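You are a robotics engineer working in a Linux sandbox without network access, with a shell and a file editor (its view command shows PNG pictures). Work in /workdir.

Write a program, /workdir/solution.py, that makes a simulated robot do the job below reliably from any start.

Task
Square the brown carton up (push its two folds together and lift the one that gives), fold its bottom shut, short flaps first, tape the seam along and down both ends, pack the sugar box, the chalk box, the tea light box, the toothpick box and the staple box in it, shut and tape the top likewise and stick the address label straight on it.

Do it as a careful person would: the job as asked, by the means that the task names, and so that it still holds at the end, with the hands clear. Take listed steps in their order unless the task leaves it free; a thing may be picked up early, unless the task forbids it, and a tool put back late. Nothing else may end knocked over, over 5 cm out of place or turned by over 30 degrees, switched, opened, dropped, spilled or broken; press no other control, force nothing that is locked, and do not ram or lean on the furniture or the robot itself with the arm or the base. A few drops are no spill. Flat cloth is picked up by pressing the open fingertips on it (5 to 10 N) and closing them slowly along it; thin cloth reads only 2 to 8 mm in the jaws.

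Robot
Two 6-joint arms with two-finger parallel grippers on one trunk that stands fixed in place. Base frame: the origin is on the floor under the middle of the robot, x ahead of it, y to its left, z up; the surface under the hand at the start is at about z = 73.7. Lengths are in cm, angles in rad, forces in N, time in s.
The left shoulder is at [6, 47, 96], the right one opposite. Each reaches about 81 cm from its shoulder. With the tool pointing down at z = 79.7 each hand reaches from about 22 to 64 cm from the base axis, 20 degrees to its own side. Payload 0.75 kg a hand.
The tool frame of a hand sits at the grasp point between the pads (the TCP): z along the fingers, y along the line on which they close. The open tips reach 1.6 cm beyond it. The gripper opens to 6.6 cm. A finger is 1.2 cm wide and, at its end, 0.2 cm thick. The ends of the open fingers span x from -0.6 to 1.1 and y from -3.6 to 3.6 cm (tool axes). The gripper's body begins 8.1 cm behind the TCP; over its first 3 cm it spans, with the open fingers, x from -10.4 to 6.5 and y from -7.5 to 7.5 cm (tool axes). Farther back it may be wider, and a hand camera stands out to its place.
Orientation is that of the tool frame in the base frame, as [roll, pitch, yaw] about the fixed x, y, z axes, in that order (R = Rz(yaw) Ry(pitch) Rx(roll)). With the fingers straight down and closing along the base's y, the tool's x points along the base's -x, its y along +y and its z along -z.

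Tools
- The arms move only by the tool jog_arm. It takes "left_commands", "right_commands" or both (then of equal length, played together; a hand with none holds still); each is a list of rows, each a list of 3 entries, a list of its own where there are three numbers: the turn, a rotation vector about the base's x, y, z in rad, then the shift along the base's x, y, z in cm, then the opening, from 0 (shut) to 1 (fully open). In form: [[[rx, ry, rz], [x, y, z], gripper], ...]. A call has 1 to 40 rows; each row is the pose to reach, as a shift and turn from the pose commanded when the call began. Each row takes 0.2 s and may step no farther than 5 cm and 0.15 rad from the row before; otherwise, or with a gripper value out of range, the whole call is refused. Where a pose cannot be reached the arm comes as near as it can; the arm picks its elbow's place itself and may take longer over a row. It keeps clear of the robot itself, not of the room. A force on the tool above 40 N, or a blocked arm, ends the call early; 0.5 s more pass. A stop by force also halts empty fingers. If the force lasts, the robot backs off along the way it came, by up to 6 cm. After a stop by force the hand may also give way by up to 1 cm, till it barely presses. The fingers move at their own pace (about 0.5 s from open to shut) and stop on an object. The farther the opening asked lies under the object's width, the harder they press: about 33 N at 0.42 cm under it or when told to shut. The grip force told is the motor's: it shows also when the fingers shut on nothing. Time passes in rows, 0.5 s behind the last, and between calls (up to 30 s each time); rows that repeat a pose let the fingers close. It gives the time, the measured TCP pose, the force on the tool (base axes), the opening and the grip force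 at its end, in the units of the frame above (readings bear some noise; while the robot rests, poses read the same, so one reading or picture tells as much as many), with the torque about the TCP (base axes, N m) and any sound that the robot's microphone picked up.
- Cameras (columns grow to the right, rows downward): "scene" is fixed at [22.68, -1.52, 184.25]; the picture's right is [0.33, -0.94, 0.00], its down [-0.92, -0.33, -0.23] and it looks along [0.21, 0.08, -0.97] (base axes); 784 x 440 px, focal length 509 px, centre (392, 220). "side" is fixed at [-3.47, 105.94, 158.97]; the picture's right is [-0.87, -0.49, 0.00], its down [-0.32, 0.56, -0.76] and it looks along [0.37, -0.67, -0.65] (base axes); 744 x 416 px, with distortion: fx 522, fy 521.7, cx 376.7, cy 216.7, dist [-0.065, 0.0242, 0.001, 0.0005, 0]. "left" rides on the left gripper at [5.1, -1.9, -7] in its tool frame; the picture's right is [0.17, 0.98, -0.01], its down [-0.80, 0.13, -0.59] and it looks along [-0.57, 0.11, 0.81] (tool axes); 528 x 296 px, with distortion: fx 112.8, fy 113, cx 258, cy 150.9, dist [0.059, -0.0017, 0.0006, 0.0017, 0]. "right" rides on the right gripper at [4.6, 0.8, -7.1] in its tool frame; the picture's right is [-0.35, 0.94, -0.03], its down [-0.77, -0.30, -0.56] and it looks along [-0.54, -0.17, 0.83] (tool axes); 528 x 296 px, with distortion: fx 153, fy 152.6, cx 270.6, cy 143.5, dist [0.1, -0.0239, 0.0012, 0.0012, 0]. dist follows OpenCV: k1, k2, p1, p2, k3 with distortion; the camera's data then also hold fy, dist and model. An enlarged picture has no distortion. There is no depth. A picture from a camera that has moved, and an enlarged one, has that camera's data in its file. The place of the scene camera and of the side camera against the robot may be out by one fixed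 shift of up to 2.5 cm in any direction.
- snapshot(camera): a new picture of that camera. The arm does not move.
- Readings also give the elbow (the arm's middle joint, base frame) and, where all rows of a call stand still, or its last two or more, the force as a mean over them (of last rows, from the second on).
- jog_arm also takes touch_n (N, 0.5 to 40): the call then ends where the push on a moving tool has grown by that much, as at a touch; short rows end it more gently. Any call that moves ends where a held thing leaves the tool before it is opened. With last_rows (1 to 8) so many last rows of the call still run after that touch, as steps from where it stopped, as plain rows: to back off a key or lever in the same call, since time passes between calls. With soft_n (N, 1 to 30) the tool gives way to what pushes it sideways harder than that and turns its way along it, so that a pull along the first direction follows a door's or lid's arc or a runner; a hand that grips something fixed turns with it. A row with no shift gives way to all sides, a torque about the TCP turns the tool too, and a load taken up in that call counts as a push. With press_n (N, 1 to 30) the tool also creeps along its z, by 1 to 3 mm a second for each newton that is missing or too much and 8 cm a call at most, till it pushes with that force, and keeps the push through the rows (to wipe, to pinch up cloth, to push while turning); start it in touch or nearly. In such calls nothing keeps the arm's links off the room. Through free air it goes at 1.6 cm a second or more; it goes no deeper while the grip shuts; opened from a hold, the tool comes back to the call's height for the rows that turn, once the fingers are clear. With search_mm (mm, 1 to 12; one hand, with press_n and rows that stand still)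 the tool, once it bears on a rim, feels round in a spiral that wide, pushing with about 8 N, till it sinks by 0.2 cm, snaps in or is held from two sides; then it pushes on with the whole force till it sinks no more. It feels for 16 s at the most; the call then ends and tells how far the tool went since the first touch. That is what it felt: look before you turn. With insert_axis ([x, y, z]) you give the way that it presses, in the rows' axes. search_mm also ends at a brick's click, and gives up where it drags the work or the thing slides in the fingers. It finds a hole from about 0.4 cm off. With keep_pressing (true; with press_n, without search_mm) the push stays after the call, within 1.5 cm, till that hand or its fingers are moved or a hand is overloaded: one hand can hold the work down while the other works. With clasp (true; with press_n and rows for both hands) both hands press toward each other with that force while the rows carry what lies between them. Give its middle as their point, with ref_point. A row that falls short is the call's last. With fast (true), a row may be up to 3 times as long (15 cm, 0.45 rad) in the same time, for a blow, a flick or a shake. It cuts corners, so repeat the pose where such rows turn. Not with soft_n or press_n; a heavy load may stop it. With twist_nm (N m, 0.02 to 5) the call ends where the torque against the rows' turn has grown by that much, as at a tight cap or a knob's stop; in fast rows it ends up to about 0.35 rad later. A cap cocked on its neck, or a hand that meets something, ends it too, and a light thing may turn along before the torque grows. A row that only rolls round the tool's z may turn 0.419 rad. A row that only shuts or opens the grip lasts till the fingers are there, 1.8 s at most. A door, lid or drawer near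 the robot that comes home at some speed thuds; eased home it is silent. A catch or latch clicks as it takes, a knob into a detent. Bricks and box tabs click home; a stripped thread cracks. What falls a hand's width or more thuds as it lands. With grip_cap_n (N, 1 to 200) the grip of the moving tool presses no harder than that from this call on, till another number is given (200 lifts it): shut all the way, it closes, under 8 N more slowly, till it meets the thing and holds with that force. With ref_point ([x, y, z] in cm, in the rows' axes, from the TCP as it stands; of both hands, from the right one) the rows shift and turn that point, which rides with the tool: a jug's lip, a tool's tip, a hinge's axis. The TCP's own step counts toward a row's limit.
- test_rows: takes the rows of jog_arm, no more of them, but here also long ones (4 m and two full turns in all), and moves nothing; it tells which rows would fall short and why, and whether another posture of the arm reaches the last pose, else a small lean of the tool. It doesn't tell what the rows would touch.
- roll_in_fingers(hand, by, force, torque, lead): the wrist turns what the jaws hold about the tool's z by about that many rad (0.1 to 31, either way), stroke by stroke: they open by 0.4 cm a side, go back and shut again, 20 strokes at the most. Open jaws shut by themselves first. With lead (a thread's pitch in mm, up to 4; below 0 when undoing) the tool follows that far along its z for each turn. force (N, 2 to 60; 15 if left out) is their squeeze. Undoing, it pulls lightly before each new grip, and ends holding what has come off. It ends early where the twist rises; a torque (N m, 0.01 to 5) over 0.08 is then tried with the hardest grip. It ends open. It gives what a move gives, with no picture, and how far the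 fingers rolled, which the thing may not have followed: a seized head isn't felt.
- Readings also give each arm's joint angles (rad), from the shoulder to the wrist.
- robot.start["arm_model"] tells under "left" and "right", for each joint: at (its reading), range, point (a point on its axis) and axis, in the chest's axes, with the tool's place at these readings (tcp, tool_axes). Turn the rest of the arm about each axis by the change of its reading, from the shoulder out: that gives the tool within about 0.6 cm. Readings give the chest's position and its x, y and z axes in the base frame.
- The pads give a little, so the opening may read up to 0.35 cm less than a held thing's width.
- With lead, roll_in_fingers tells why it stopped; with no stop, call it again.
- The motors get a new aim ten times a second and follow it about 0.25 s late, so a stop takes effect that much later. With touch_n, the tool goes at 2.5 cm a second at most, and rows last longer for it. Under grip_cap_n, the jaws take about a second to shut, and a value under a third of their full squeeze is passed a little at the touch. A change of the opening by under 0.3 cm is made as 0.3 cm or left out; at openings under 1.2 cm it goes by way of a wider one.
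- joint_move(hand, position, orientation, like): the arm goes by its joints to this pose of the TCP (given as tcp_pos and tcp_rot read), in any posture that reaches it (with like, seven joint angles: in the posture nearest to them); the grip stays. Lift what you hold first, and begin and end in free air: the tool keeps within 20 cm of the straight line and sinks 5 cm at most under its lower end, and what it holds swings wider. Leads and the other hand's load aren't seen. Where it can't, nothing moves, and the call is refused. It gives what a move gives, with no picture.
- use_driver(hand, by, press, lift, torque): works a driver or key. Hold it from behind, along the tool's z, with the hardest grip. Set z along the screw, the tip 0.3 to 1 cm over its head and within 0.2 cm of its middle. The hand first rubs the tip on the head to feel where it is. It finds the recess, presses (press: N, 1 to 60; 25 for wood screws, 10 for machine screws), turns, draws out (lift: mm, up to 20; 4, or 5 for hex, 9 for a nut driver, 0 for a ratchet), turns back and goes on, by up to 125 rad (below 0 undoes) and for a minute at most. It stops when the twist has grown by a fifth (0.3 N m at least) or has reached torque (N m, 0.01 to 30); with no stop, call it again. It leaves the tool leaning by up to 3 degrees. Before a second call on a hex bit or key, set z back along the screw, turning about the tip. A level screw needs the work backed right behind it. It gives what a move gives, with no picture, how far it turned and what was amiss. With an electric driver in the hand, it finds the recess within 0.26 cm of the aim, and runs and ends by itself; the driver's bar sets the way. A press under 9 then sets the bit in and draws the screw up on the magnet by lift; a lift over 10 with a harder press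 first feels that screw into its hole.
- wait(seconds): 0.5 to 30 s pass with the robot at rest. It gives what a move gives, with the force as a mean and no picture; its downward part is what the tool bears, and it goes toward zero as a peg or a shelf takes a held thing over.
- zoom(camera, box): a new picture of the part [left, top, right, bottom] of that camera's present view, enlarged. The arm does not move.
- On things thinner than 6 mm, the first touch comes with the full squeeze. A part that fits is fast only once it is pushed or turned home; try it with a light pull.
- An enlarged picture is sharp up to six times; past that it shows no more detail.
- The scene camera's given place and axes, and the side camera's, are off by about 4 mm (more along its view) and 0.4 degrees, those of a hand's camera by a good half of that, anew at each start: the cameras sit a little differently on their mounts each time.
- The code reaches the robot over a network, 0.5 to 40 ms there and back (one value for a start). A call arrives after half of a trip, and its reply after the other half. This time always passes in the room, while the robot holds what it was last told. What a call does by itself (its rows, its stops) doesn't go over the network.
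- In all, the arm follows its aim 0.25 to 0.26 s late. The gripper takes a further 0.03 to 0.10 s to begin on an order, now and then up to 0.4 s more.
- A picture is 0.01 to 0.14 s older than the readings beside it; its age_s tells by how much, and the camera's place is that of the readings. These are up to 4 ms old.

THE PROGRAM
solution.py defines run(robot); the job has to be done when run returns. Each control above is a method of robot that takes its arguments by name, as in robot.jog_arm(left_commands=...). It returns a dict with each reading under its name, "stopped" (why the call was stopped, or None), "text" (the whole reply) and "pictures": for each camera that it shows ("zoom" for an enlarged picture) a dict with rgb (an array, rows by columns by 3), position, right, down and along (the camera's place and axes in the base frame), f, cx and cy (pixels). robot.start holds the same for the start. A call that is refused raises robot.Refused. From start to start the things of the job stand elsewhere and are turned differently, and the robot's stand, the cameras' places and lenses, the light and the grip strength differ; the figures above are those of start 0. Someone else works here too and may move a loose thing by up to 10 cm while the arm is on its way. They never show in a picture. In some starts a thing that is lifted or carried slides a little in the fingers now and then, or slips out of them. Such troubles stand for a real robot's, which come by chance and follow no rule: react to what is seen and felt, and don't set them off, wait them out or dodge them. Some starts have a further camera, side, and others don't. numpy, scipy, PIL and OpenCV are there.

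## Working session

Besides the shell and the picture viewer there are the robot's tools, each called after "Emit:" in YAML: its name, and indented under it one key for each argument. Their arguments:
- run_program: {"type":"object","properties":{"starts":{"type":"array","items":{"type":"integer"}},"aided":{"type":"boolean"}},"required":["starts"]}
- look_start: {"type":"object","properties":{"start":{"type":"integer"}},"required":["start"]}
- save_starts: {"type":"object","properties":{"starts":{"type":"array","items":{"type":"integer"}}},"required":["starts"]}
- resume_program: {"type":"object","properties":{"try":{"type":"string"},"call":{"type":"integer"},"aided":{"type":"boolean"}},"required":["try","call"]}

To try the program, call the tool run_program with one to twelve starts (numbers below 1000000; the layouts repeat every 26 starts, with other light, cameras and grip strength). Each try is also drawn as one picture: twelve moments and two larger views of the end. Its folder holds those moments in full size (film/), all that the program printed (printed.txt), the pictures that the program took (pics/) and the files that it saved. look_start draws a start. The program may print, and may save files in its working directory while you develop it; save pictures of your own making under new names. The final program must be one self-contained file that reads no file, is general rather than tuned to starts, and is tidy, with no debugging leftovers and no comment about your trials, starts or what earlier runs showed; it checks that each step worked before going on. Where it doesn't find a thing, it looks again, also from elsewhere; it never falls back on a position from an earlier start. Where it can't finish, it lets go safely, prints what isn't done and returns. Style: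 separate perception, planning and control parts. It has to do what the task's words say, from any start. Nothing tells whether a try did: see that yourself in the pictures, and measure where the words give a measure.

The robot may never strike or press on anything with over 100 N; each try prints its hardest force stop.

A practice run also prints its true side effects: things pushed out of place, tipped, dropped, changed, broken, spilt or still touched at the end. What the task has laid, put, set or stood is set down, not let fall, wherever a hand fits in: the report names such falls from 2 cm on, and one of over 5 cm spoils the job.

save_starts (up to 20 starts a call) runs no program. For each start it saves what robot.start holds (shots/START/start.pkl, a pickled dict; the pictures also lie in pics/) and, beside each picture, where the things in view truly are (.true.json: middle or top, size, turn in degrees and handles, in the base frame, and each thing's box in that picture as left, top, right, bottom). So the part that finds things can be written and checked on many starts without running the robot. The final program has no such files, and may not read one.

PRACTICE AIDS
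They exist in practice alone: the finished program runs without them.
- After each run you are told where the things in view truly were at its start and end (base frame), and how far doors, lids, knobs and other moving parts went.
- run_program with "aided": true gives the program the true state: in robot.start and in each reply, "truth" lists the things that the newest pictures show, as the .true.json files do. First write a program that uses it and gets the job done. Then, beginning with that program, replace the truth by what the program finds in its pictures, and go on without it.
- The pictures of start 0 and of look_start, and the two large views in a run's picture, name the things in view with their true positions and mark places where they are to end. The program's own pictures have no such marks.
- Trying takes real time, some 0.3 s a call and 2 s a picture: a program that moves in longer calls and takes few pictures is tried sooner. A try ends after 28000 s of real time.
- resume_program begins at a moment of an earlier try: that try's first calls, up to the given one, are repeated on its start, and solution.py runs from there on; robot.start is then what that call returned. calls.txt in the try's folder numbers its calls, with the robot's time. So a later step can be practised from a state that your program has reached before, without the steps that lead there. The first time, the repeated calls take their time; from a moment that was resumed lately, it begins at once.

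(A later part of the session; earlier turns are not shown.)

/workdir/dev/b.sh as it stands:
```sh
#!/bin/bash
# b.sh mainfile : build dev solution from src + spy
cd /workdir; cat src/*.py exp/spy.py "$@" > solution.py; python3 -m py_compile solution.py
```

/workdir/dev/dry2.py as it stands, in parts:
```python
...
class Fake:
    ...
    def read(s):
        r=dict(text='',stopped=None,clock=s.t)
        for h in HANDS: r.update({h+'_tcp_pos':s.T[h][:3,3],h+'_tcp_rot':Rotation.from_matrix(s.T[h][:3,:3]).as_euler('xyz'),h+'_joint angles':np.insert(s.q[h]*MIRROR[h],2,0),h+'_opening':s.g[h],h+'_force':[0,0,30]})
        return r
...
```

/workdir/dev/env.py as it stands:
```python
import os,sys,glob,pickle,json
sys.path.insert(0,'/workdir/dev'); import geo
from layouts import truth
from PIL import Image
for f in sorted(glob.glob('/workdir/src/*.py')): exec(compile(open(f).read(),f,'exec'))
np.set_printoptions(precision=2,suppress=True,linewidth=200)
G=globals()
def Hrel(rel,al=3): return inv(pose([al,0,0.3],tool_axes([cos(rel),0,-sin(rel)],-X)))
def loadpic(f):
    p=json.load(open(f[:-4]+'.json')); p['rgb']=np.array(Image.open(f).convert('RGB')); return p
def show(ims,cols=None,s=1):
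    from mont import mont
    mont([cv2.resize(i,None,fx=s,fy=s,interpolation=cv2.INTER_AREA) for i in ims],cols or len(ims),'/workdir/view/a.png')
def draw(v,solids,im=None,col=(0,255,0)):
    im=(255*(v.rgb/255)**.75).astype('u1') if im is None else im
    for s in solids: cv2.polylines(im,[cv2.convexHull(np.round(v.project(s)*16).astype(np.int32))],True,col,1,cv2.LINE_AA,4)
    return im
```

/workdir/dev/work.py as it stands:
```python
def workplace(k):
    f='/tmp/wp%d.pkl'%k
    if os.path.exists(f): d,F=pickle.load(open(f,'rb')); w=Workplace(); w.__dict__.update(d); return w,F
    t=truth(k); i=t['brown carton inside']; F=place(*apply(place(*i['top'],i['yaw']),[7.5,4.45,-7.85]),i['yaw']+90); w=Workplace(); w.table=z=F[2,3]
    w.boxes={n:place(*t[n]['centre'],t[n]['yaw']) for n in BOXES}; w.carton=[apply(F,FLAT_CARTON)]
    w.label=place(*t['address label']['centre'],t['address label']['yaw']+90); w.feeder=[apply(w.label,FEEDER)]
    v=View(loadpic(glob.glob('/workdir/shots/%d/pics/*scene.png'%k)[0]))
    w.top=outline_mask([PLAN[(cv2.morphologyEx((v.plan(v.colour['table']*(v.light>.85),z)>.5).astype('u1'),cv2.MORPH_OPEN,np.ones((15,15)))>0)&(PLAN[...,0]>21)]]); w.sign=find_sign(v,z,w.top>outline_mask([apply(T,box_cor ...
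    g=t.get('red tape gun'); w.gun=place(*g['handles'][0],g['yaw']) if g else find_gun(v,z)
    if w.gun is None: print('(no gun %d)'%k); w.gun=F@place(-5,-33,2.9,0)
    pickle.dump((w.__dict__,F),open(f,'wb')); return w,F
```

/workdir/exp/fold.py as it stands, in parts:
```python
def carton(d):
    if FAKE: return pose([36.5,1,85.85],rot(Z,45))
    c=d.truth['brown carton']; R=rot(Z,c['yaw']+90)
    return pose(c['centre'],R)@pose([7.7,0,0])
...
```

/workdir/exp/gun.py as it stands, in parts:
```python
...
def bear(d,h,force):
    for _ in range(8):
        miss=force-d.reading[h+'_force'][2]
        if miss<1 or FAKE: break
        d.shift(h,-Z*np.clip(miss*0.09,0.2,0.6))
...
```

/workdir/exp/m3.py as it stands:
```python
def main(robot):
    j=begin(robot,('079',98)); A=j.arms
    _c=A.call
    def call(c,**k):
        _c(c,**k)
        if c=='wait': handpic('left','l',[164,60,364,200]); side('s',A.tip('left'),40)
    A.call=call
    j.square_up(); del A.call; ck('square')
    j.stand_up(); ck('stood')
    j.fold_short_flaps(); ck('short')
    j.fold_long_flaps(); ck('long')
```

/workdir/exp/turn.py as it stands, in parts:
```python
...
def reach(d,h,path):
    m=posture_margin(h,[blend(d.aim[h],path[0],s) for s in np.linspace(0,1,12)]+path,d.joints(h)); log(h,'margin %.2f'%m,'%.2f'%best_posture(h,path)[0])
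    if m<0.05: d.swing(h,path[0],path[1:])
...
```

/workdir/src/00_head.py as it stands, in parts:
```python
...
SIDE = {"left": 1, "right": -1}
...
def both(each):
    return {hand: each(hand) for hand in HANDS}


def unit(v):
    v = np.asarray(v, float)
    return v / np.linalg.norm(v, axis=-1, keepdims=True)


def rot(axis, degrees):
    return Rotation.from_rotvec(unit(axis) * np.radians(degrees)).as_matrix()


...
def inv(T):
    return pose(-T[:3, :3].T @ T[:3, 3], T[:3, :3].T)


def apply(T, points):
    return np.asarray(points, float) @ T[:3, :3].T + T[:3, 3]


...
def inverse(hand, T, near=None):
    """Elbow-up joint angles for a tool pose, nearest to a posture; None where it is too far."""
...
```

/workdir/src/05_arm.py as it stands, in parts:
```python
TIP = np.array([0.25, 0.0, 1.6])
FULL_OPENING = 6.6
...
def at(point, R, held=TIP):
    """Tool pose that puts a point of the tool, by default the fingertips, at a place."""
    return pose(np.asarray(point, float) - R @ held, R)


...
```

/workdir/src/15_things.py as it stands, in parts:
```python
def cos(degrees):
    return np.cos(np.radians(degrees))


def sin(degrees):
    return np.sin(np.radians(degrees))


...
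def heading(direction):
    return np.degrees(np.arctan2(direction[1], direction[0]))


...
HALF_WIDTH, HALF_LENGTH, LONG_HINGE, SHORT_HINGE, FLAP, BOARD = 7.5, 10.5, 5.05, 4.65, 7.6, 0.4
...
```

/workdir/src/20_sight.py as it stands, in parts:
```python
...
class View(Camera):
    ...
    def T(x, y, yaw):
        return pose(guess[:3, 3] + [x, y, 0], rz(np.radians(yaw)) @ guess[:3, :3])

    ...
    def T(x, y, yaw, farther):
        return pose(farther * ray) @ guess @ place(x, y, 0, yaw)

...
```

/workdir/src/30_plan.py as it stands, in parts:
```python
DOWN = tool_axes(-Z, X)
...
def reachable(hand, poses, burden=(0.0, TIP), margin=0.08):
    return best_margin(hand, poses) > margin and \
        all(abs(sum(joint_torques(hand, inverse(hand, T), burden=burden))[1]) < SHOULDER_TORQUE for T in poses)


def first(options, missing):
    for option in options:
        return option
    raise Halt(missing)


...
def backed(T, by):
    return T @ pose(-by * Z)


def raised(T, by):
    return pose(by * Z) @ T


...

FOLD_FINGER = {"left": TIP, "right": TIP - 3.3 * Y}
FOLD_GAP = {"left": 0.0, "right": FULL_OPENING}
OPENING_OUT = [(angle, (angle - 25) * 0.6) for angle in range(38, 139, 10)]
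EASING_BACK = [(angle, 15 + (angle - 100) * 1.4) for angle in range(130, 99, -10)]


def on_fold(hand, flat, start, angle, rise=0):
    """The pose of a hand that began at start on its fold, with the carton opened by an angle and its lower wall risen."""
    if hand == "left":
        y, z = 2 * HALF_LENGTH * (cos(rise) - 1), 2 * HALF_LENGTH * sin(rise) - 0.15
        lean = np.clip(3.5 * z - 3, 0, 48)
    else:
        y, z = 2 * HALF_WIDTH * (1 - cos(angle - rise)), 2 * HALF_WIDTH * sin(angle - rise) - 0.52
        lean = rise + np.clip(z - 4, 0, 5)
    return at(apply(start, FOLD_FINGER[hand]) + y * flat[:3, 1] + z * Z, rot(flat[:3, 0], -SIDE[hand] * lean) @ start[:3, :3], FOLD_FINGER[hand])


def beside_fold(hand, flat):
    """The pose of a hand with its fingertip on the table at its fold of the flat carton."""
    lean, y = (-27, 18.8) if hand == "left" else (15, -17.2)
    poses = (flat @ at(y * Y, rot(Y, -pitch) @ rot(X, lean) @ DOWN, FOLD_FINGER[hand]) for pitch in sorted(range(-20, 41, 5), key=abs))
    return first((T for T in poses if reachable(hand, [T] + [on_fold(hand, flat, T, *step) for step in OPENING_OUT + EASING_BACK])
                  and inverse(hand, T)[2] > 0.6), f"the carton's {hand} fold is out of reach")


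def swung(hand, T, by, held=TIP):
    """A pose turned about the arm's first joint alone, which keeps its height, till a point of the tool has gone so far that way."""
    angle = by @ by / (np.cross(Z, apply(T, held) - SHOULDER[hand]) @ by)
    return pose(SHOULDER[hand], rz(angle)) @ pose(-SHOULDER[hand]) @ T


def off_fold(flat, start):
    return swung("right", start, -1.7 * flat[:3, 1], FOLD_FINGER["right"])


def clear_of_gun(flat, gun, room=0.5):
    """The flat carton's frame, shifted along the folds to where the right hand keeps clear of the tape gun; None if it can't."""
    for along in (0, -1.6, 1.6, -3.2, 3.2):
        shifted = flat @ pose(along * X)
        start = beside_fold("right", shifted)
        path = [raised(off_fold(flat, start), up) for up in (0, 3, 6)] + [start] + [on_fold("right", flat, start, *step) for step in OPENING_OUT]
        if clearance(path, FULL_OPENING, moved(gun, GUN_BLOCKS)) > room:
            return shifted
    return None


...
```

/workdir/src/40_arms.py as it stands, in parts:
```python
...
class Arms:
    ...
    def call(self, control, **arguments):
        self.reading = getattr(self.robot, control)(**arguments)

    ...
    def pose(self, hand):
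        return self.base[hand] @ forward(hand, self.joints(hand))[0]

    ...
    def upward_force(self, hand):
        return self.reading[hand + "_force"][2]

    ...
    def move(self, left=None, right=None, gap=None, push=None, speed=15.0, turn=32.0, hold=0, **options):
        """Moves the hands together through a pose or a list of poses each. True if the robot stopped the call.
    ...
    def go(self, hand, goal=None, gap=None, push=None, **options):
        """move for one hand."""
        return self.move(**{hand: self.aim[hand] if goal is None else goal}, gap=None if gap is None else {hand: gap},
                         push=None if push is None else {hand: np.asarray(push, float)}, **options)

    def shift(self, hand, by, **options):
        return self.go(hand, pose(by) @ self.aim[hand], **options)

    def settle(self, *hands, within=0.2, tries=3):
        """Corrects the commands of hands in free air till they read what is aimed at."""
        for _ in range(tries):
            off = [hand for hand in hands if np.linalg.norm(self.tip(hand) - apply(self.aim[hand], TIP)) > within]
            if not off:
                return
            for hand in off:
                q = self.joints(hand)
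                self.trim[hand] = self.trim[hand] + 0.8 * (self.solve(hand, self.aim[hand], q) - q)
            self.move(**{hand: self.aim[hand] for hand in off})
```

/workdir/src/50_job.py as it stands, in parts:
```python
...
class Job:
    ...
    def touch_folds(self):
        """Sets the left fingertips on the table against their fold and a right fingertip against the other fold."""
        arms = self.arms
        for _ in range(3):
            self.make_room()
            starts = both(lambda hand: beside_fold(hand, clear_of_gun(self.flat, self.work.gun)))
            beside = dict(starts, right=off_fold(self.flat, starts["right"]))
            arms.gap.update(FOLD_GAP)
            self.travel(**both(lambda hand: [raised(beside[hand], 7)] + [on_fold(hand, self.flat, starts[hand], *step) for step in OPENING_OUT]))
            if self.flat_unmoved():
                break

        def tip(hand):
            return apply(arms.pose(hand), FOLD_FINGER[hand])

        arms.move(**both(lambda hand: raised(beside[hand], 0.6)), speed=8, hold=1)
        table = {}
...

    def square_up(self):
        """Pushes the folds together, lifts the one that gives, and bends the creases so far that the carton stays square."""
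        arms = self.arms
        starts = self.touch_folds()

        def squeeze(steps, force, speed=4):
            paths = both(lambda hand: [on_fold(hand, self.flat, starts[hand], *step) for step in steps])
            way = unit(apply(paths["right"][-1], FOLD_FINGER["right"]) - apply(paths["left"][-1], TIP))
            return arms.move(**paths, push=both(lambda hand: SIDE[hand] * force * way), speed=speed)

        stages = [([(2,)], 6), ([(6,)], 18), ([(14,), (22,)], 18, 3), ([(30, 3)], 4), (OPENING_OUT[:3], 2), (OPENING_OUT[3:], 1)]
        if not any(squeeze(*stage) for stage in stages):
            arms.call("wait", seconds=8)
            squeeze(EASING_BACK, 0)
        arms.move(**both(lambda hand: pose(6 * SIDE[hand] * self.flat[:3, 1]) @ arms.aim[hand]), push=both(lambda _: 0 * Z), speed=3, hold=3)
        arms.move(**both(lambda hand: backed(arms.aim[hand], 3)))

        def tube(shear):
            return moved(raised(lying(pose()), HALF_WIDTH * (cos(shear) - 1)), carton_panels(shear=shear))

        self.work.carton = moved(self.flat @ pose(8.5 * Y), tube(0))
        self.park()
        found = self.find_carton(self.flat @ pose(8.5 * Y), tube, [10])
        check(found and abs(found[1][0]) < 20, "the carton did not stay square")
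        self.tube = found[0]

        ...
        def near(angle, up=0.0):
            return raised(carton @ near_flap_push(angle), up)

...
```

View /workdir/view/a.png

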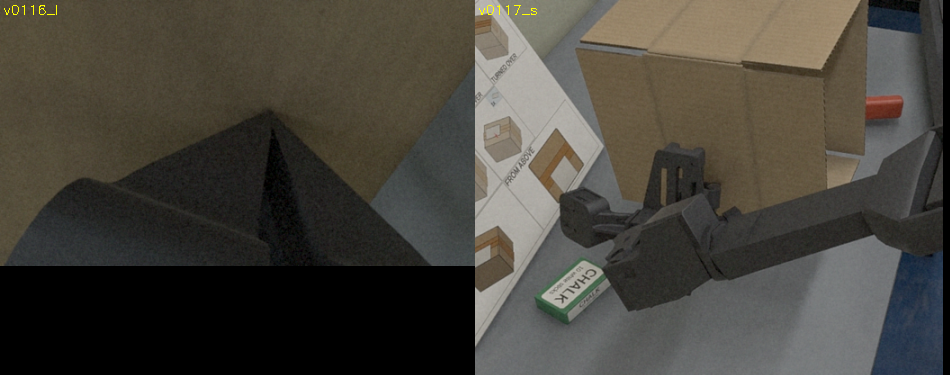

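```bash
cd /workdir && cat exp/gun.py
```

```text
GUN_MID=np.array([9.35,1.75,0]); ROLLER=np.array([23.55,-3.35,0])
def gun_pose(t,R0):
    def res(x):
        R=Rotation.from_rotvec(x[:3]).as_matrix()@R0; p=x[3:]
        yaw=np.degrees(np.arctan2(R[1,0],R[0,0])); h=np.hypot(R[0,0],R[1,0])
        ext=np.abs(R[2])@[30.7,12.5,5.8]
        return np.r_[p-t['handles'][0],p+R@GUN_MID-t['centre'],((yaw-t['yaw']+180)%360-180)*0.1*h*(h>0.4),0.1*(np.degrees(np.arccos(R[2,2]))-t['tilt']),0.7*(ext-np.diff(t['foot_top_z'])),x[:3]*0.05]
    x=optimize.least_squares(res,np.r_[0,0,0,t['handles'][0]]).x
    return pose(x[3:],Rotation.from_rotvec(x[:3]).as_matrix()@R0)
def gun_in_hand(d,keep=True):
    T=d.pose('right')
    if FAKE or 'red tape gun' not in d.fresh: log('  no gun truth'); return
    G=gun_pose(d.fresh['red tape gun'],(T@d.v['H'])[:3,:3]); H=inv(T)@G; Q=inv(carton(d))@G
    if keep: d.v['H']=H
    log('  gun',apply(inv(H),[0,0,0]).round(1),'rel %.0f twist %.0f'%(np.degrees(np.arccos(H[2,0])),-np.degrees(H[1,0])),'rollerK',apply(Q,ROLLER).round(1),'lean %.0f side %.0f yaw %.0f'%(np.degrees(np.arctan2(-Q[1,0],-Q[2,0])),np.degrees(Q[2,2]),np.degrees(Q[1,2])))
    return Q
def gun_at(roller,lean,skew=0,cant=0):
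    return at(roller,rot(Z,cant)@rot(Y,skew)@rot(X,-lean)@np.column_stack([-Z,-Y,-X]),ROLLER)
def pitched(az,p): return rot(Z,az)@rot(Y,-p)@tool_axes(-Z,X)
def pick_gun(d,along=4.3):
    g=d.v['g']=d.truth['red tape gun']; az=g['yaw']+180
    ax=rot(Z,g['yaw'])@X; p=np.array(g['handles'][0])+ax*along+0.2*Z; L=24.5-along
    R=pitched(az,0); up=[pose(p+ax*L*(1-cs(a))*0.5+Z*L*sn(a),pitched(az,min(a,20))) for a in (10,20,35,50,62)]
    d.shift('right',[0,-14,3]); reach(d,'right',[pose(p+[0,-8,24],R),pose(p,R)]+up)
    d.go('right',[pose(p+[0,-8,24],R),pose(p+[0,0,12],R),pose(p+[0,0,6],R)],gap=5.3)
    d.go('right',pose(p,R),speed=6)
    d.go('right',gap=0,hold=4)
    d.burden['right']=(3.0,np.array([6,0,2.])); d.v['H']=inv(pose(p,R))@pose(g['handles'][0],rot(Z,g['yaw']))
    q=np.array([42,-30,108.])
    def look(): d.see('up',q-8*Z,45,('right','scene')); gun_in_hand(d)
    d.go('right',up+[pose(q,pitched(az,20))],speed=8); look()
    d.go('right',[pose(q,pitched(a,b)) for a,b in ((100,20),(25,25))])
    d.swing('right',pose(q,pitched(25,80)))
    d.go('right',pose(q+[3,1,6],pitched(25,120)),hold=2); look()
class Taper:
    def __init__(s,d): s.d=d; s.K=carton(d); d.v.setdefault('off',np.zeros(3))
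    def W(s,p,l): return pose(-s.d.v['off'])@s.K@gun_at([0,*p],l,s.d.v.get("skew",0),s.d.v.get("cant",0))@inv(s.d.v['H'])
    def look(s,keep=False,cams=('scene',),n='q',y=-8):
        d=s.d; d.see(n,apply(s.K,[0,y,6]),32,cams,True); Q=gun_in_hand(d,keep)
        if keep and Q is not None:
            H=d.v['H']; H[:3,3]=-H[:3,:3]@[4,0,0.3]; d.contact['right']=apply(H,ROLLER)
            d.v['off']=apply(carton(d)@Q,ROLLER)-apply(d.aim['right']@H,ROLLER); log('  offK',s.K[:3,:3].T@d.v['off'])
        return Q
    def fine(s,ps):
        o=[s.d.v.get('at',ps[0])]
        for p in ps: o+=[tuple(q) for q in np.linspace(o[-1],p,int(abs(p[2]-o[-1][2])//9)+2)[1:].tolist()]
        s.d.v['at']=o[-1]; return o[1:]
    def step(s,ps,f=(0,0),**k):
        d=s.d; ps=s.fine(ps); d.go('right',[s.W(p[:2],p[2]) for p in ps],speed=4,turn=15,push=s.K[:3,:3]@[0,*f]); log('>',ps[-1],f); return s.look(**k)
def peek(d,t):
    K=t.K; d.go('right',[t.W((-12,14),0),t.W((-34,10),-15)])
    d.shift('left',9*Z,push=0*Z); d.see('t',K[:3,3]+5*Z,32,('side',))
    T=K@at([1,-21,8],rot(Z,-25)@tool_axes([0,-sn(55),-cs(55)],-Z)); T0=K@pose([0,8,16],(inv(K)@T)[:3,:3])
    reach(d,'left',[T0,T]); d.go('left',[T0,pose(5*Z)@blend(T0,T,0.8),T]); d.see('t',None,0,('left',))
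def hold2(up=0): return at([5.8,3,5.3+up],tool_axes([-.6,-.5,-.62],-Z),[-0.6,0,1.6])
def bear(d,h,force):
    for _ in range(8):
        miss=force-d.reading[h+'_force'][2]
        if miss<1 or FAKE: break
        d.shift(h,-Z*np.clip(miss*0.09,0.2,0.6))
R_HOLD=tool_axes([0,-sn(28),-cs(28)],Z)
def hold2(up=0): return at([5.8,4,5.3+up],rot(Y,40)@R_HOLD,[1.1,0,1.6])
def pusher(y,z): return at([0,y,z],R_HOLD,[-0.6,0,1.6])
def by_joints(d,h,T):
    q0=inverse(h,d.aim[h],d.joints(h)); q1=best_posture(h,[T])[1]
    n=int(np.abs(q1-q0).sum()/0.1)+2; qs=[q for q in np.linspace(q0,q1,n)[1:] if abs(q[4])>0.025]
    d.play({h:([forward(h,q)[0] for q in qs],[0*Z]*len(qs))},{}); log('joints',d.joints(h),q1)
def put_gun(d,along=4.3):
    g=d.v['g']; az=g['yaw']+180; ax=rot(Z,g['yaw'])@X; p=np.array(g['handles'][0])+ax*along+0.2*Z
    q=np.array([40,-32,110.])
    d.go('right',pose(q+4*Z,pitched(25,95))); by_joints(d,'right',pose(q,pitched(25,25)))
    d.go('right',[pose(q,pitched(100,20)),pose(q,pitched(az,20)),pose(p+22*Z+3*ax,pitched(az,-25))]); d.v['H']=inv(pose([along,0,0.2],tool_axes([cs(35),0,-sn(35)],-X)))
    d.see('t',p+12*Z,45,('side',),True); gun_in_hand(d)
    d.go('right',[pose(p+12*Z+3*ax,pitched(az,-25)),pose(p+6*Z,pitched(az,-25)),pose(p,pitched(az,-20))],speed=6)
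    d.go('right',gap=5.3,hold=3); d.burden['right']=(0.,TIP); d.contact['right']=TIP; d.shift('right',20*Z)
    d.see('t',p+5*Z,45,('side',),True); log('GUN',[d.truth['red tape gun'][k] for k in ('centre','yaw','tilt')],g['centre'],g['yaw'])
def yawed(d,cm,h='right'): return pose(SHOULDER[h],rz(-cm/65))@pose(-SHOULDER[h])
```

```bash
cd /workdir
python3 - <<'E'
p='src/30_plan.py'; s=open(p).read()
a=s.index('FOLD_FINGER = '); b=s.index('def swung')
s=s[:a]+'''FOLD_FINGER, TOP_FINGER = {"left": TIP, "right": TIP - 3.3 * Y}, TIP + 3.3 * Y
FOLD_GAP = {"left": 0.0, "right": FULL_OPENING}
UPRIGHT = 88


def fold_arc(flat, angle):
    """How far the right fold has come when the carton is open by an angle."""
    return 2 * HALF_WIDTH * ((1 - cos(angle)) * flat[:3, 1] + sin(angle) * Z)


def carried(T, held, by, turn):
    """A pose turned about a point of the tool, which is shifted."""
    return at(apply(T, held) + by, turn @ T[:3, :3], held)


def on_fold(hand, flat, start, angle):
    """The pose of a hand that began at start on its fold, with the carton opened by an angle."""
    by = -0.15 * Z if hand == "left" else fold_arc(flat, angle) - 0.52 * Z
    return carried(start, FOLD_FINGER[hand], by, rot(flat[:3, 0], np.interp(angle, [25, 70, UPRIGHT], [0, -9, -12])))


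def on_top(flat, upright, angle):
    """The pose of the right hand that bears on the upright carton's top wall and leans the carton over to an angle."""
    by = fold_arc(flat, angle) - fold_arc(flat, UPRIGHT)
    return carried(upright, TOP_FINGER, by, rot(flat[:3, 0], np.interp(angle, [UPRIGHT, 110], [0, -9])))


def opening_path(hand, flat, start):
    path = [on_fold(hand, flat, start, angle) for angle in (2, 22, 44, 66, UPRIGHT)]
    return path + [on_top(flat, path[-1], angle) for angle in (105, 120, 135) if hand == "right"]


def beside_fold(hand, flat):
    """The pose of a hand with its fingertip on the table at its fold of the flat carton."""
    lean, y = (-27, 18.8) if hand == "left" else (15, -17.2)
    poses = (flat @ at(y * Y, rot(Y, -pitch) @ rot(X, lean) @ DOWN, FOLD_FINGER[hand]) for pitch in sorted(range(-20, 51, 5), key=abs))
    return first((T for T in poses if reachable(hand, opening_path(hand, flat, T)) and inverse(hand, T)[2] > 0.6),
                 f"the carton's {hand} fold is out of reach")


'''+s[b:]
s=s.replace(''' + [start] + [on_fold("right", flat, start, *step) for step in OPENING_OUT]''',''' + opening_path("right", flat, start)''')
open(p,'w').write(s)
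p='src/50_job.py'; s=open(p).read()
s=s.replace('''[on_fold(hand, self.flat, starts[hand], *step) for step in OPENING_OUT]''','''opening_path(hand, self.flat, starts[hand])''')
a=s.index('    def square_up'); b=s.index('        def tube(shear)')
s=s[:a]+'''    def square_up(self):
        """Pushes the folds together, lifts the one that gives, and leans the carton over so far that it springs back square."""
        arms, starts = self.arms, self.touch_folds()
        across = self.flat[:3, 1]
        for angles, force in (((2,), 6), ((6,), 18), ((14, 22), 18), ((30,), 4), ((45, 60, 75, UPRIGHT), 3)):
            paths = both(lambda hand: [on_fold(hand, self.flat, starts[hand], angle) for angle in angles])
            way = unit(apply(paths["right"][-1], FOLD_FINGER["right"]) - apply(paths["left"][-1], TIP))
            arms.move(**paths, push=both(lambda hand: SIDE[hand] * force * way), speed=3.5)
        arms.contact["right"] = TOP_FINGER
        arms.go("right", push=3 * across - 10 * Z)
        arms.bear("right", 11)
        upright = arms.aim["right"]
        arms.go("left", backed(arms.aim["left"], 20), push=0 * Z)
        arms.go("right", [on_top(self.flat, upright, angle) for angle in (96, 104)], speed=4)
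        arms.go("right", [on_top(self.flat, upright, angle) for angle in (112, 120, 128, 134)], push=-4 * Z, speed=4)
        arms.call("wait", seconds=8)
        arms.go("right", [on_top(self.flat, upright, angle) for angle in (125, 115, 105, 95)], push=0 * Z, speed=6)
        arms.contact["right"] = TIP
        arms.go("right", backed(arms.aim["right"], 4), speed=4)

'''+s[b:]
open(p,'w').write(s)
p='src/40_arms.py'; s=open(p).read()
s=s.replace('''    def settle(self''','''    def bear(self, hand, force, deepest=2.5):
        """Lowers a hand till it bears on something with a force. False if it finds nothing so near."""
        while deepest > 0 and self.upward_force(hand) < force - 1:
            step = np.clip(0.05 * (force - self.upward_force(hand)), 0.15, 0.35)
            self.shift(hand, -step * Z)
            deepest -= step
        return deepest > 0

    def settle(self''')
open(p,'w').write(s)
E
python3 dev/dry2.py 'j.square_up()' $(seq 0 25) 2>&1 | grep -v -E '^[0-9]+ [0-9]+ calls [0-9]+s$' | cut -c1-250; cat > /tmp/t.py <<'E'
exec(open('/workdir/dev/env.py').read()); exec(open('/workdir/dev/work.py').read())
for k in range(26):
    w,F=workplace(k)
    try: st=inv(F)@beside_fold('right',F); print(k,F[:2,3].round().astype(int),'%.0f'%heading(F[:3,0]),'p%.0f'%np.degrees(np.arctan2(st[0,2],-st[2,2])),end=' | ')
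    except Halt as e: print(k,F[:2,3].round(),'%.0f'%heading(F[:3,0]),'X',end=' | ')
E
python3 /tmp/t.py
```

```text
FAIL [('square_up', 216), ('touch_folds', 187), ('make_room', 164), ('gun_push', 36), ('gun_push', 247), ('clear_of_gun', 238)] Halt: the carton's right fold is out of reach
FAIL [('square_up', 216), ('touch_folds', 187), ('make_room', 164), ('gun_push', 36), ('gun_push', 247), ('clear_of_gun', 238)] Halt: the carton's right fold is out of reach
FAIL [('square_up', 216), ('touch_folds', 187), ('make_room', 164), ('gun_push', 36), ('gun_push', 247), ('clear_of_gun', 238)] Halt: the carton's right fold is out of reach
FAIL [('square_up', 216), ('touch_folds', 187), ('make_room', 164), ('gun_push', 36), ('gun_push', 247), ('clear_of_gun', 238)] Halt: the carton's right fold is out of reach
FAIL [('square_up', 216), ('touch_folds', 187), ('make_room', 164), ('gun_push', 36), ('gun_push', 247), ('clear_of_gun', 238)] Halt: the carton's right fold is out of reach
FAIL [('square_up', 216), ('touch_folds', 187), ('make_room', 164), ('gun_push', 36), ('gun_push', 247), ('clear_of_gun', 238)] Halt: the carton's right fold is out of reach
FAIL [('square_up', 216), ('touch_folds', 187), ('make_room', 164), ('gun_push', 36), ('gun_push', 247), ('clear_of_gun', 238)] Halt: the carton's right fold is out of reach
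FAIL [('square_up', 216), ('touch_folds', 187), ('make_room', 164), ('gun_push', 36), ('gun_push', 247), ('clear_of_gun', 238)] Halt: the carton's right fold is out of reach
FAIL [('square_up', 216), ('touch_folds', 187), ('make_room', 164), ('gun_push', 36), ('gun_push', 247), ('clear_of_gun', 238)] Halt: the carton's right fold is out of reach
FAIL [('square_up', 216), ('touch_folds', 187), ('make_room', 164), ('gun_push', 36), ('gun_push', 247), ('clear_of_gun', 238)] Halt: the carton's right fold is out of reach
FAIL [('square_up', 216), ('touch_folds', 187), ('make_room', 164), ('gun_push', 36), ('gun_push', 247), ('clear_of_gun', 238)] Halt: the carton's right fold is out of reach
FAIL [('square_up', 216), ('touch_folds', 187), ('make_room', 164), ('gun_push', 36), ('gun_push', 247), ('clear_of_gun', 238)] Halt: the carton's right fold is out of reach
FAIL [('square_up', 216), ('touch_folds', 187), ('make_room', 164), ('gun_push', 36), ('gun_push', 247), ('clear_of_gun', 238)] Halt: the carton's right fold is out of reach
FAIL [('square_up', 216), ('touch_folds', 187), ('make_room', 164), ('gun_push', 36), ('gun_push', 247), ('clear_of_gun', 238)] Halt: the carton's right fold is out of reach
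FAIL [('square_up', 216), ('touch_folds', 187), ('make_room', 164), ('gun_push', 36), ('gun_push', 247), ('clear_of_gun', 238)] Halt: the carton's right fold is out of reach
21 56 calls 144s set_box_aside/l/jump=1
FAIL [('square_up', 216), ('touch_folds', 187), ('make_room', 164), ('gun_push', 36), ('gun_push', 247), ('clear_of_gun', 238)] Halt: the carton's right fold is out of reach
FAIL [('square_up', 216), ('touch_folds', 187), ('make_room', 164), ('gun_push', 36), ('gun_push', 247), ('clear_of_gun', 238)] Halt: the carton's right fold is out of reach
FAIL [('square_up', 216), ('touch_folds', 187), ('make_room', 164), ('gun_push', 36), ('gun_push', 247), ('clear_of_gun', 238)] Halt: the carton's right fold is out of reach
0 [40.  5.] 15 X | 1 [46.  3.] -8 X | 2 [46  0] 12 p50 | 3 [43  3] 34 p30 | 4 [42. -3.] -10 X | 5 [46 -3] 11 p45 | 6 [37 -5] -1 p30 | 7 [42. -2.] -3 X | 8 [35.  5.] -5 X | 9 [43 -7] 3 p40 | 10 [49.  6.] 12 X | 11 [41.  0.] -7 X | 12 [43  0] 11 p45 | 13 [46. -1.] -2 X | 14 [41. -0.] -13 X | 15 [47. -2.] 5 X | 16 [46.  7.] -10 X | 17 [47 -5] 10 p50 | 18 [44.  8.] -14 X | 19 [42.  8.] 12 X | 20 [46. -5.] -8 X | 21 [ 46 -19] -21 p10 | 22 [44  2] 14 p50 | 23 [37 -2] 21 p20 | 24 [44. -1.] 5 X | 25 [39.  4.] 4 X | 
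```

```bash
cd /workdir && python3 - <<'E'
p='src/30_plan.py'; s=open(p).read()
a=s.index('FOLD_FINGER, TOP'); b=s.index('def swung')
s=s[:a]+'''FOLD_FINGER = {"left": TIP, "right": TIP - 3.3 * Y}
FOLD_GAP = {"left": 0.0, "right": FULL_OPENING}


def turned_at(T, held, axis, angle):
    """A pose turned about a point of the tool."""
    return at(apply(T, held), rot(axis, angle) @ T[:3, :3], held)


def fold_arc(flat, angle):
    """How far the right fold has come when the carton is open by an angle."""
    return 2 * HALF_WIDTH * ((1 - cos(angle)) * flat[:3, 1] + sin(angle) * Z)


def astride(flat, angle, gap):
    """The right hand with a fingertip on the wall at either side of its fold, with the carton open by an angle."""
    lean = np.interp(angle, [45, 88, 134], [15, 48, 25])
    tip = [gap * sin(angle + lean) / sin(angle) - 17.4 - BOARD * cos(angle / 2) / sin(angle / 2), 2 * BOARD]
    poses = (pose(fold_arc(flat, angle)) @ flat @ at([0, tip[0], tip[1] + 0.8 * sin(pitch)], rot(X, lean) @ rot(Y, -pitch) @ DOWN, TIP + gap / 2 * Y)
             for pitch in range(0, 51, 2))
    return first((T for T in poses if handy("right", T)), "the opened carton is out of the right hand's reach")


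def centred(flat):
    """The flat carton's frame, shifted to the right so that the opened carton lies between the arms."""
    return flat @ pose(-np.clip(flat[1, 3] + 9, 0, 12) * Y)


def beside_fold(hand, flat):
    """The pose of a hand with its fingertip on the table at its fold of the flat carton."""
    lean, y = (-27, 18.8) if hand == "left" else (15, -17.2)
    poses = (flat @ at(y * Y, rot(X, lean) @ rot(Y, -pitch) @ DOWN, FOLD_FINGER[hand]) for pitch in sorted(range(-20, 51, 5), key=abs))
    return first((T for T in poses if handy(hand, T)), f"the carton's {hand} fold is out of reach")


'''+s[b:]
s=s.replace(''' + opening_path("right", flat, start)''',''' + [start, raised(start, 3)]''')
s=s.replace('''def first(options''','''def handy(hand, T):
    """Whether a pose is well within reach."""
    return reachable(hand, [T]) and inverse(hand, T)[2] > 0.6


def first(options''')
open(p,'w').write(s)
p='src/50_job.py'; s=open(p).read()
s=s.replace('''[raised(beside[hand], 7)] + opening_path(hand, self.flat, starts[hand])''','''[raised(beside[hand], 7), starts[hand]]''')
a=s.index('    def square_up'); b=s.index('        def tube(shear)')
s=s[:a]+'''    def square_up(self):
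        """Pushes the folds together, lifts the one that gives, and leans the carton over so far that it springs back square."""
        arms, starts = self.arms, self.touch_folds()
        flat, (along, across) = clear_of_gun(self.flat, self.work.gun), self.flat[:3, :2].T

        def squeeze(force, angle):
            return both(lambda hand: SIDE[hand] * force * rot(along, -0.41 * angle) @ -across)

        for angle, force in ((2, 6), (6, 18), (14, 18), (22, 18), (30, 4)):
            arms.move(raised(starts["left"], -0.15), pose(fold_arc(flat, angle) - 0.52 * Z) @ starts["right"], push=squeeze(force, angle), speed=3)
        arms.go("right", [astride(flat, 45, 4.8), astride(flat, 60, 4.8)], gap=4.8, speed=4)
        stop = turned_at(starts["left"], TIP, along, -14)
        arms.move([stop, raised(stop, 0.8)], [astride(flat, 75, 4.8), astride(flat, 88, 4.8)], push=squeeze(3, 88), speed=4)
        shift = centred(flat) @ inv(flat)
        flat, self.flat = shift @ flat, shift @ self.flat
        arms.move(shift @ arms.aim["left"], astride(flat, 88, 4.8), speed=5)
        arms.go("right", push=3 * across - 10 * Z)
        arms.bear("right", 11)
        flat = arms.aim["right"] @ inv(astride(flat, 88, 4.8)) @ flat
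        arms.go("left", backed(arms.aim["left"], 20), push=0 * Z)
        arms.go("right", [astride(flat, angle, 4.8) for angle in (96, 104)], speed=4)
        arms.go("right", [astride(flat, angle, 6) for angle in (112, 120, 128, 134)], gap=6, push=-4 * Z, speed=4)
        arms.call("wait", seconds=8)
        arms.go("right", [astride(flat, angle, 6) for angle in (125, 115, 105, 95)], push=0 * Z, speed=6)
        arms.go("right", backed(arms.aim["right"], 6), speed=4)

'''+s[b:]
open(p,'w').write(s)
E
cat > /tmp/t.py <<'E'
exec(open('/workdir/dev/env.py').read()); exec(open('/workdir/dev/work.py').read())
def P(F,f):
    try: st=inv(F)@f(); return '%.0f'%np.degrees(np.arcsin(st[0,2]))
    except Halt: return 'X'
for k in range(26):
    w,F=workplace(k)
    print(k,P(F,lambda:beside_fold('right',F)),*[P(F,lambda:astride(F,a,4.8)) for a in(45,88)],*[P(F,lambda:astride(centred(F),a,5.5)) for a in(88,134)],end=' | ')
E
python3 /tmp/t.py;  python3 dev/dry2.py 'j.square_up();j.stand_up()' $(seq 0 25) 2>&1 | grep -v -E '^[0-9]+ [0-9]+ calls [0-9]+s$' | cut -c1-250 | head
```

```text
0 0 0 0 0 -0 | 1 -0 -0 -0 -0 0 | 2 -0 -0 0 0 0 | 3 5 2 2 2 2 | 4 -0 -0 0 0 0 | 5 -0 -0 -0 -0 -0 | 6 -0 -0 0 0 0 | 7 -0 -0 -0 -0 -0 | 8 -0 -0 0 0 -0 | 9 0 0 0 0 0 | 10 -0 6 2 0 10 | 11 0 0 0 0 0 | 12 -0 -0 -0 -0 -0 | 13 -0 -0 0 0 -0 | 14 0 0 0 0 -0 | 15 0 0 -0 -0 0 | 16 -0 -0 0 0 0 | 17 0 0 -0 -0 -0 | 18 0 0 0 0 0 | 19 -0 -0 0 0 0 | 20 -0 -0 -0 -0 0 | 21 0 0 0 0 -0 | 22 -0 -0 -0 -0 -0 | 23 -0 -0 -0 -0 0 | 24 0 0 -0 -0 0 | 25 -0 -0 0 0 -0 | 3 42 calls 116s stand_up/r/jump=1 stand_up/r/j3=-0.17 grip_flaps/r/j3=-0.02
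8 38 calls 95s grip_flaps/l/hit=0.7 grip_flaps/r/hit=0.6
21 70 calls 174s set_box_aside/l/jump=1
```

```bash
cd /workdir && sed -i "s/handpic('left','l',\[164,60,364,200\]); side('s',A.tip('left'),40)/side('s',A.tip('right'),50)/" exp/m3.py && dev/b.sh exp/m3.py
```

```text
(no output)
```

Emit:
resume_program:
  try: "079_start18"
  call: 98
  aided: true

```text
start 18: the program ran to its end; ended at 372 s after 76 calls; force stops 0; side effects: none; picture: runs/081_start18/film.png
truly, at the start (base frame, cm): brown carton middle [46.1, 15.1, 74.1], turned -104.0 degrees; sugar box middle [58.1, 31.8, 75.7], turned 43.0 degrees; brown carton inside top [41.8, 16.2, 81.8], turned -104.0 degrees; chalk box middle [65.6, 15.1, 75.0], turned 61.0 degrees; tea light box middle [50.9, 48.5, 75.6], turned -110.0 degrees; toothpick box middle [45.1, 36.9, 75.6], turned 15.0 degrees; staple box middle [64.5, 41.4, 75.2], turned -37.0 degrees; address label middle [41.4, -36.5, 81.4], turned -104.0 degrees; brown carton back bottom flap middle [33.9, 2.7, 75.0], turned to 0.0 degrees (shut 90.0, open 0.0); brown carton back wall middle [42.5, 0.5, 75.0], turned to 178.0 degrees (shut 90.0, open 0.0); red tape gun middle [38.6, -18.1, 76.8], turned 13.0 degrees; brown carton front bottom flap middle [37.5, 17.2, 74.1], turned to 0.0 degrees (shut 90.0, open 0.0); brown carton back top flap middle [51.1, -1.6, 75.0], turned to 0.0 degrees (shut 90.0, open 0.0); brown carton left bottom flap middle [38.6, 20.1, 74.7], turned to 0.0 degrees (shut 90.0, open 0.0); brown carton left wall middle [46.9, 18.0, 74.7], turned to 2.0 degrees (shut 90.0, open 0.0); brown carton front top flap middle [54.8, 12.9, 74.1], turned to 0.0 degrees (shut 90.0, open 0.0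)
truly, at the end (base frame, cm): brown carton middle [29.6, -4.6, 86.6], turned -46.0 degrees; sugar box middle [57.5, 57.1, 75.7], turned -19.0 degrees; brown carton inside top [35.2, 0.7, 91.0], turned -46.0 degrees; chalk box middle [65.6, 15.1, 75.0], turned 61.0 degrees; tea light box middle [50.9, 48.5, 75.6], turned -110.0 degrees; toothpick box middle [41.3, 36.7, 75.6], turned 74.0 degrees; staple box middle [64.5, 41.4, 75.2], turned -37.0 degrees; address label middle [41.4, -36.5, 81.4], turned -104.0 degrees
truly, parts that move: brown carton back bottom flap turns from 90 (shut) to 0 (open) degrees: 0 at the start, -0.7 to 90.3 on the way, 53.1 at the end; brown carton back wall turns from 90 (shut) to 0 (open) degrees: 178 at the start, 45 to 178 on the way, 92.5 at the end; brown carton front bottom flap turns from 90 (shut) to 0 (open) degrees: 0 at the start, -1.5 to 89.9 on the way, 52.8 at the end; brown carton back top flap turns from 90 (shut) to 0 (open) degrees: 0 at the start, 0 to 1.1 on the way, 0.8 at the end; brown carton left bottom flap turns from 90 (shut) to 0 (open) degrees: 0 at the start, -13.6 to 130.1 on the way, 88.7 at the end; brown carton left wall turns from 90 (shut) to 0 (open) degrees: 2 at the start, 2 to 135 on the way, 87.5 at the end; brown carton front top flap turns from 90 (shut) to 0 (open) degrees: 0 at the start, 0 to 0.9 on the way, 0.4 at the end; brown carton left top flap turns from 90 (shut) to 0 (open) degrees: 0 at the start, 0 to 0 on the way, -0 at the end
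```

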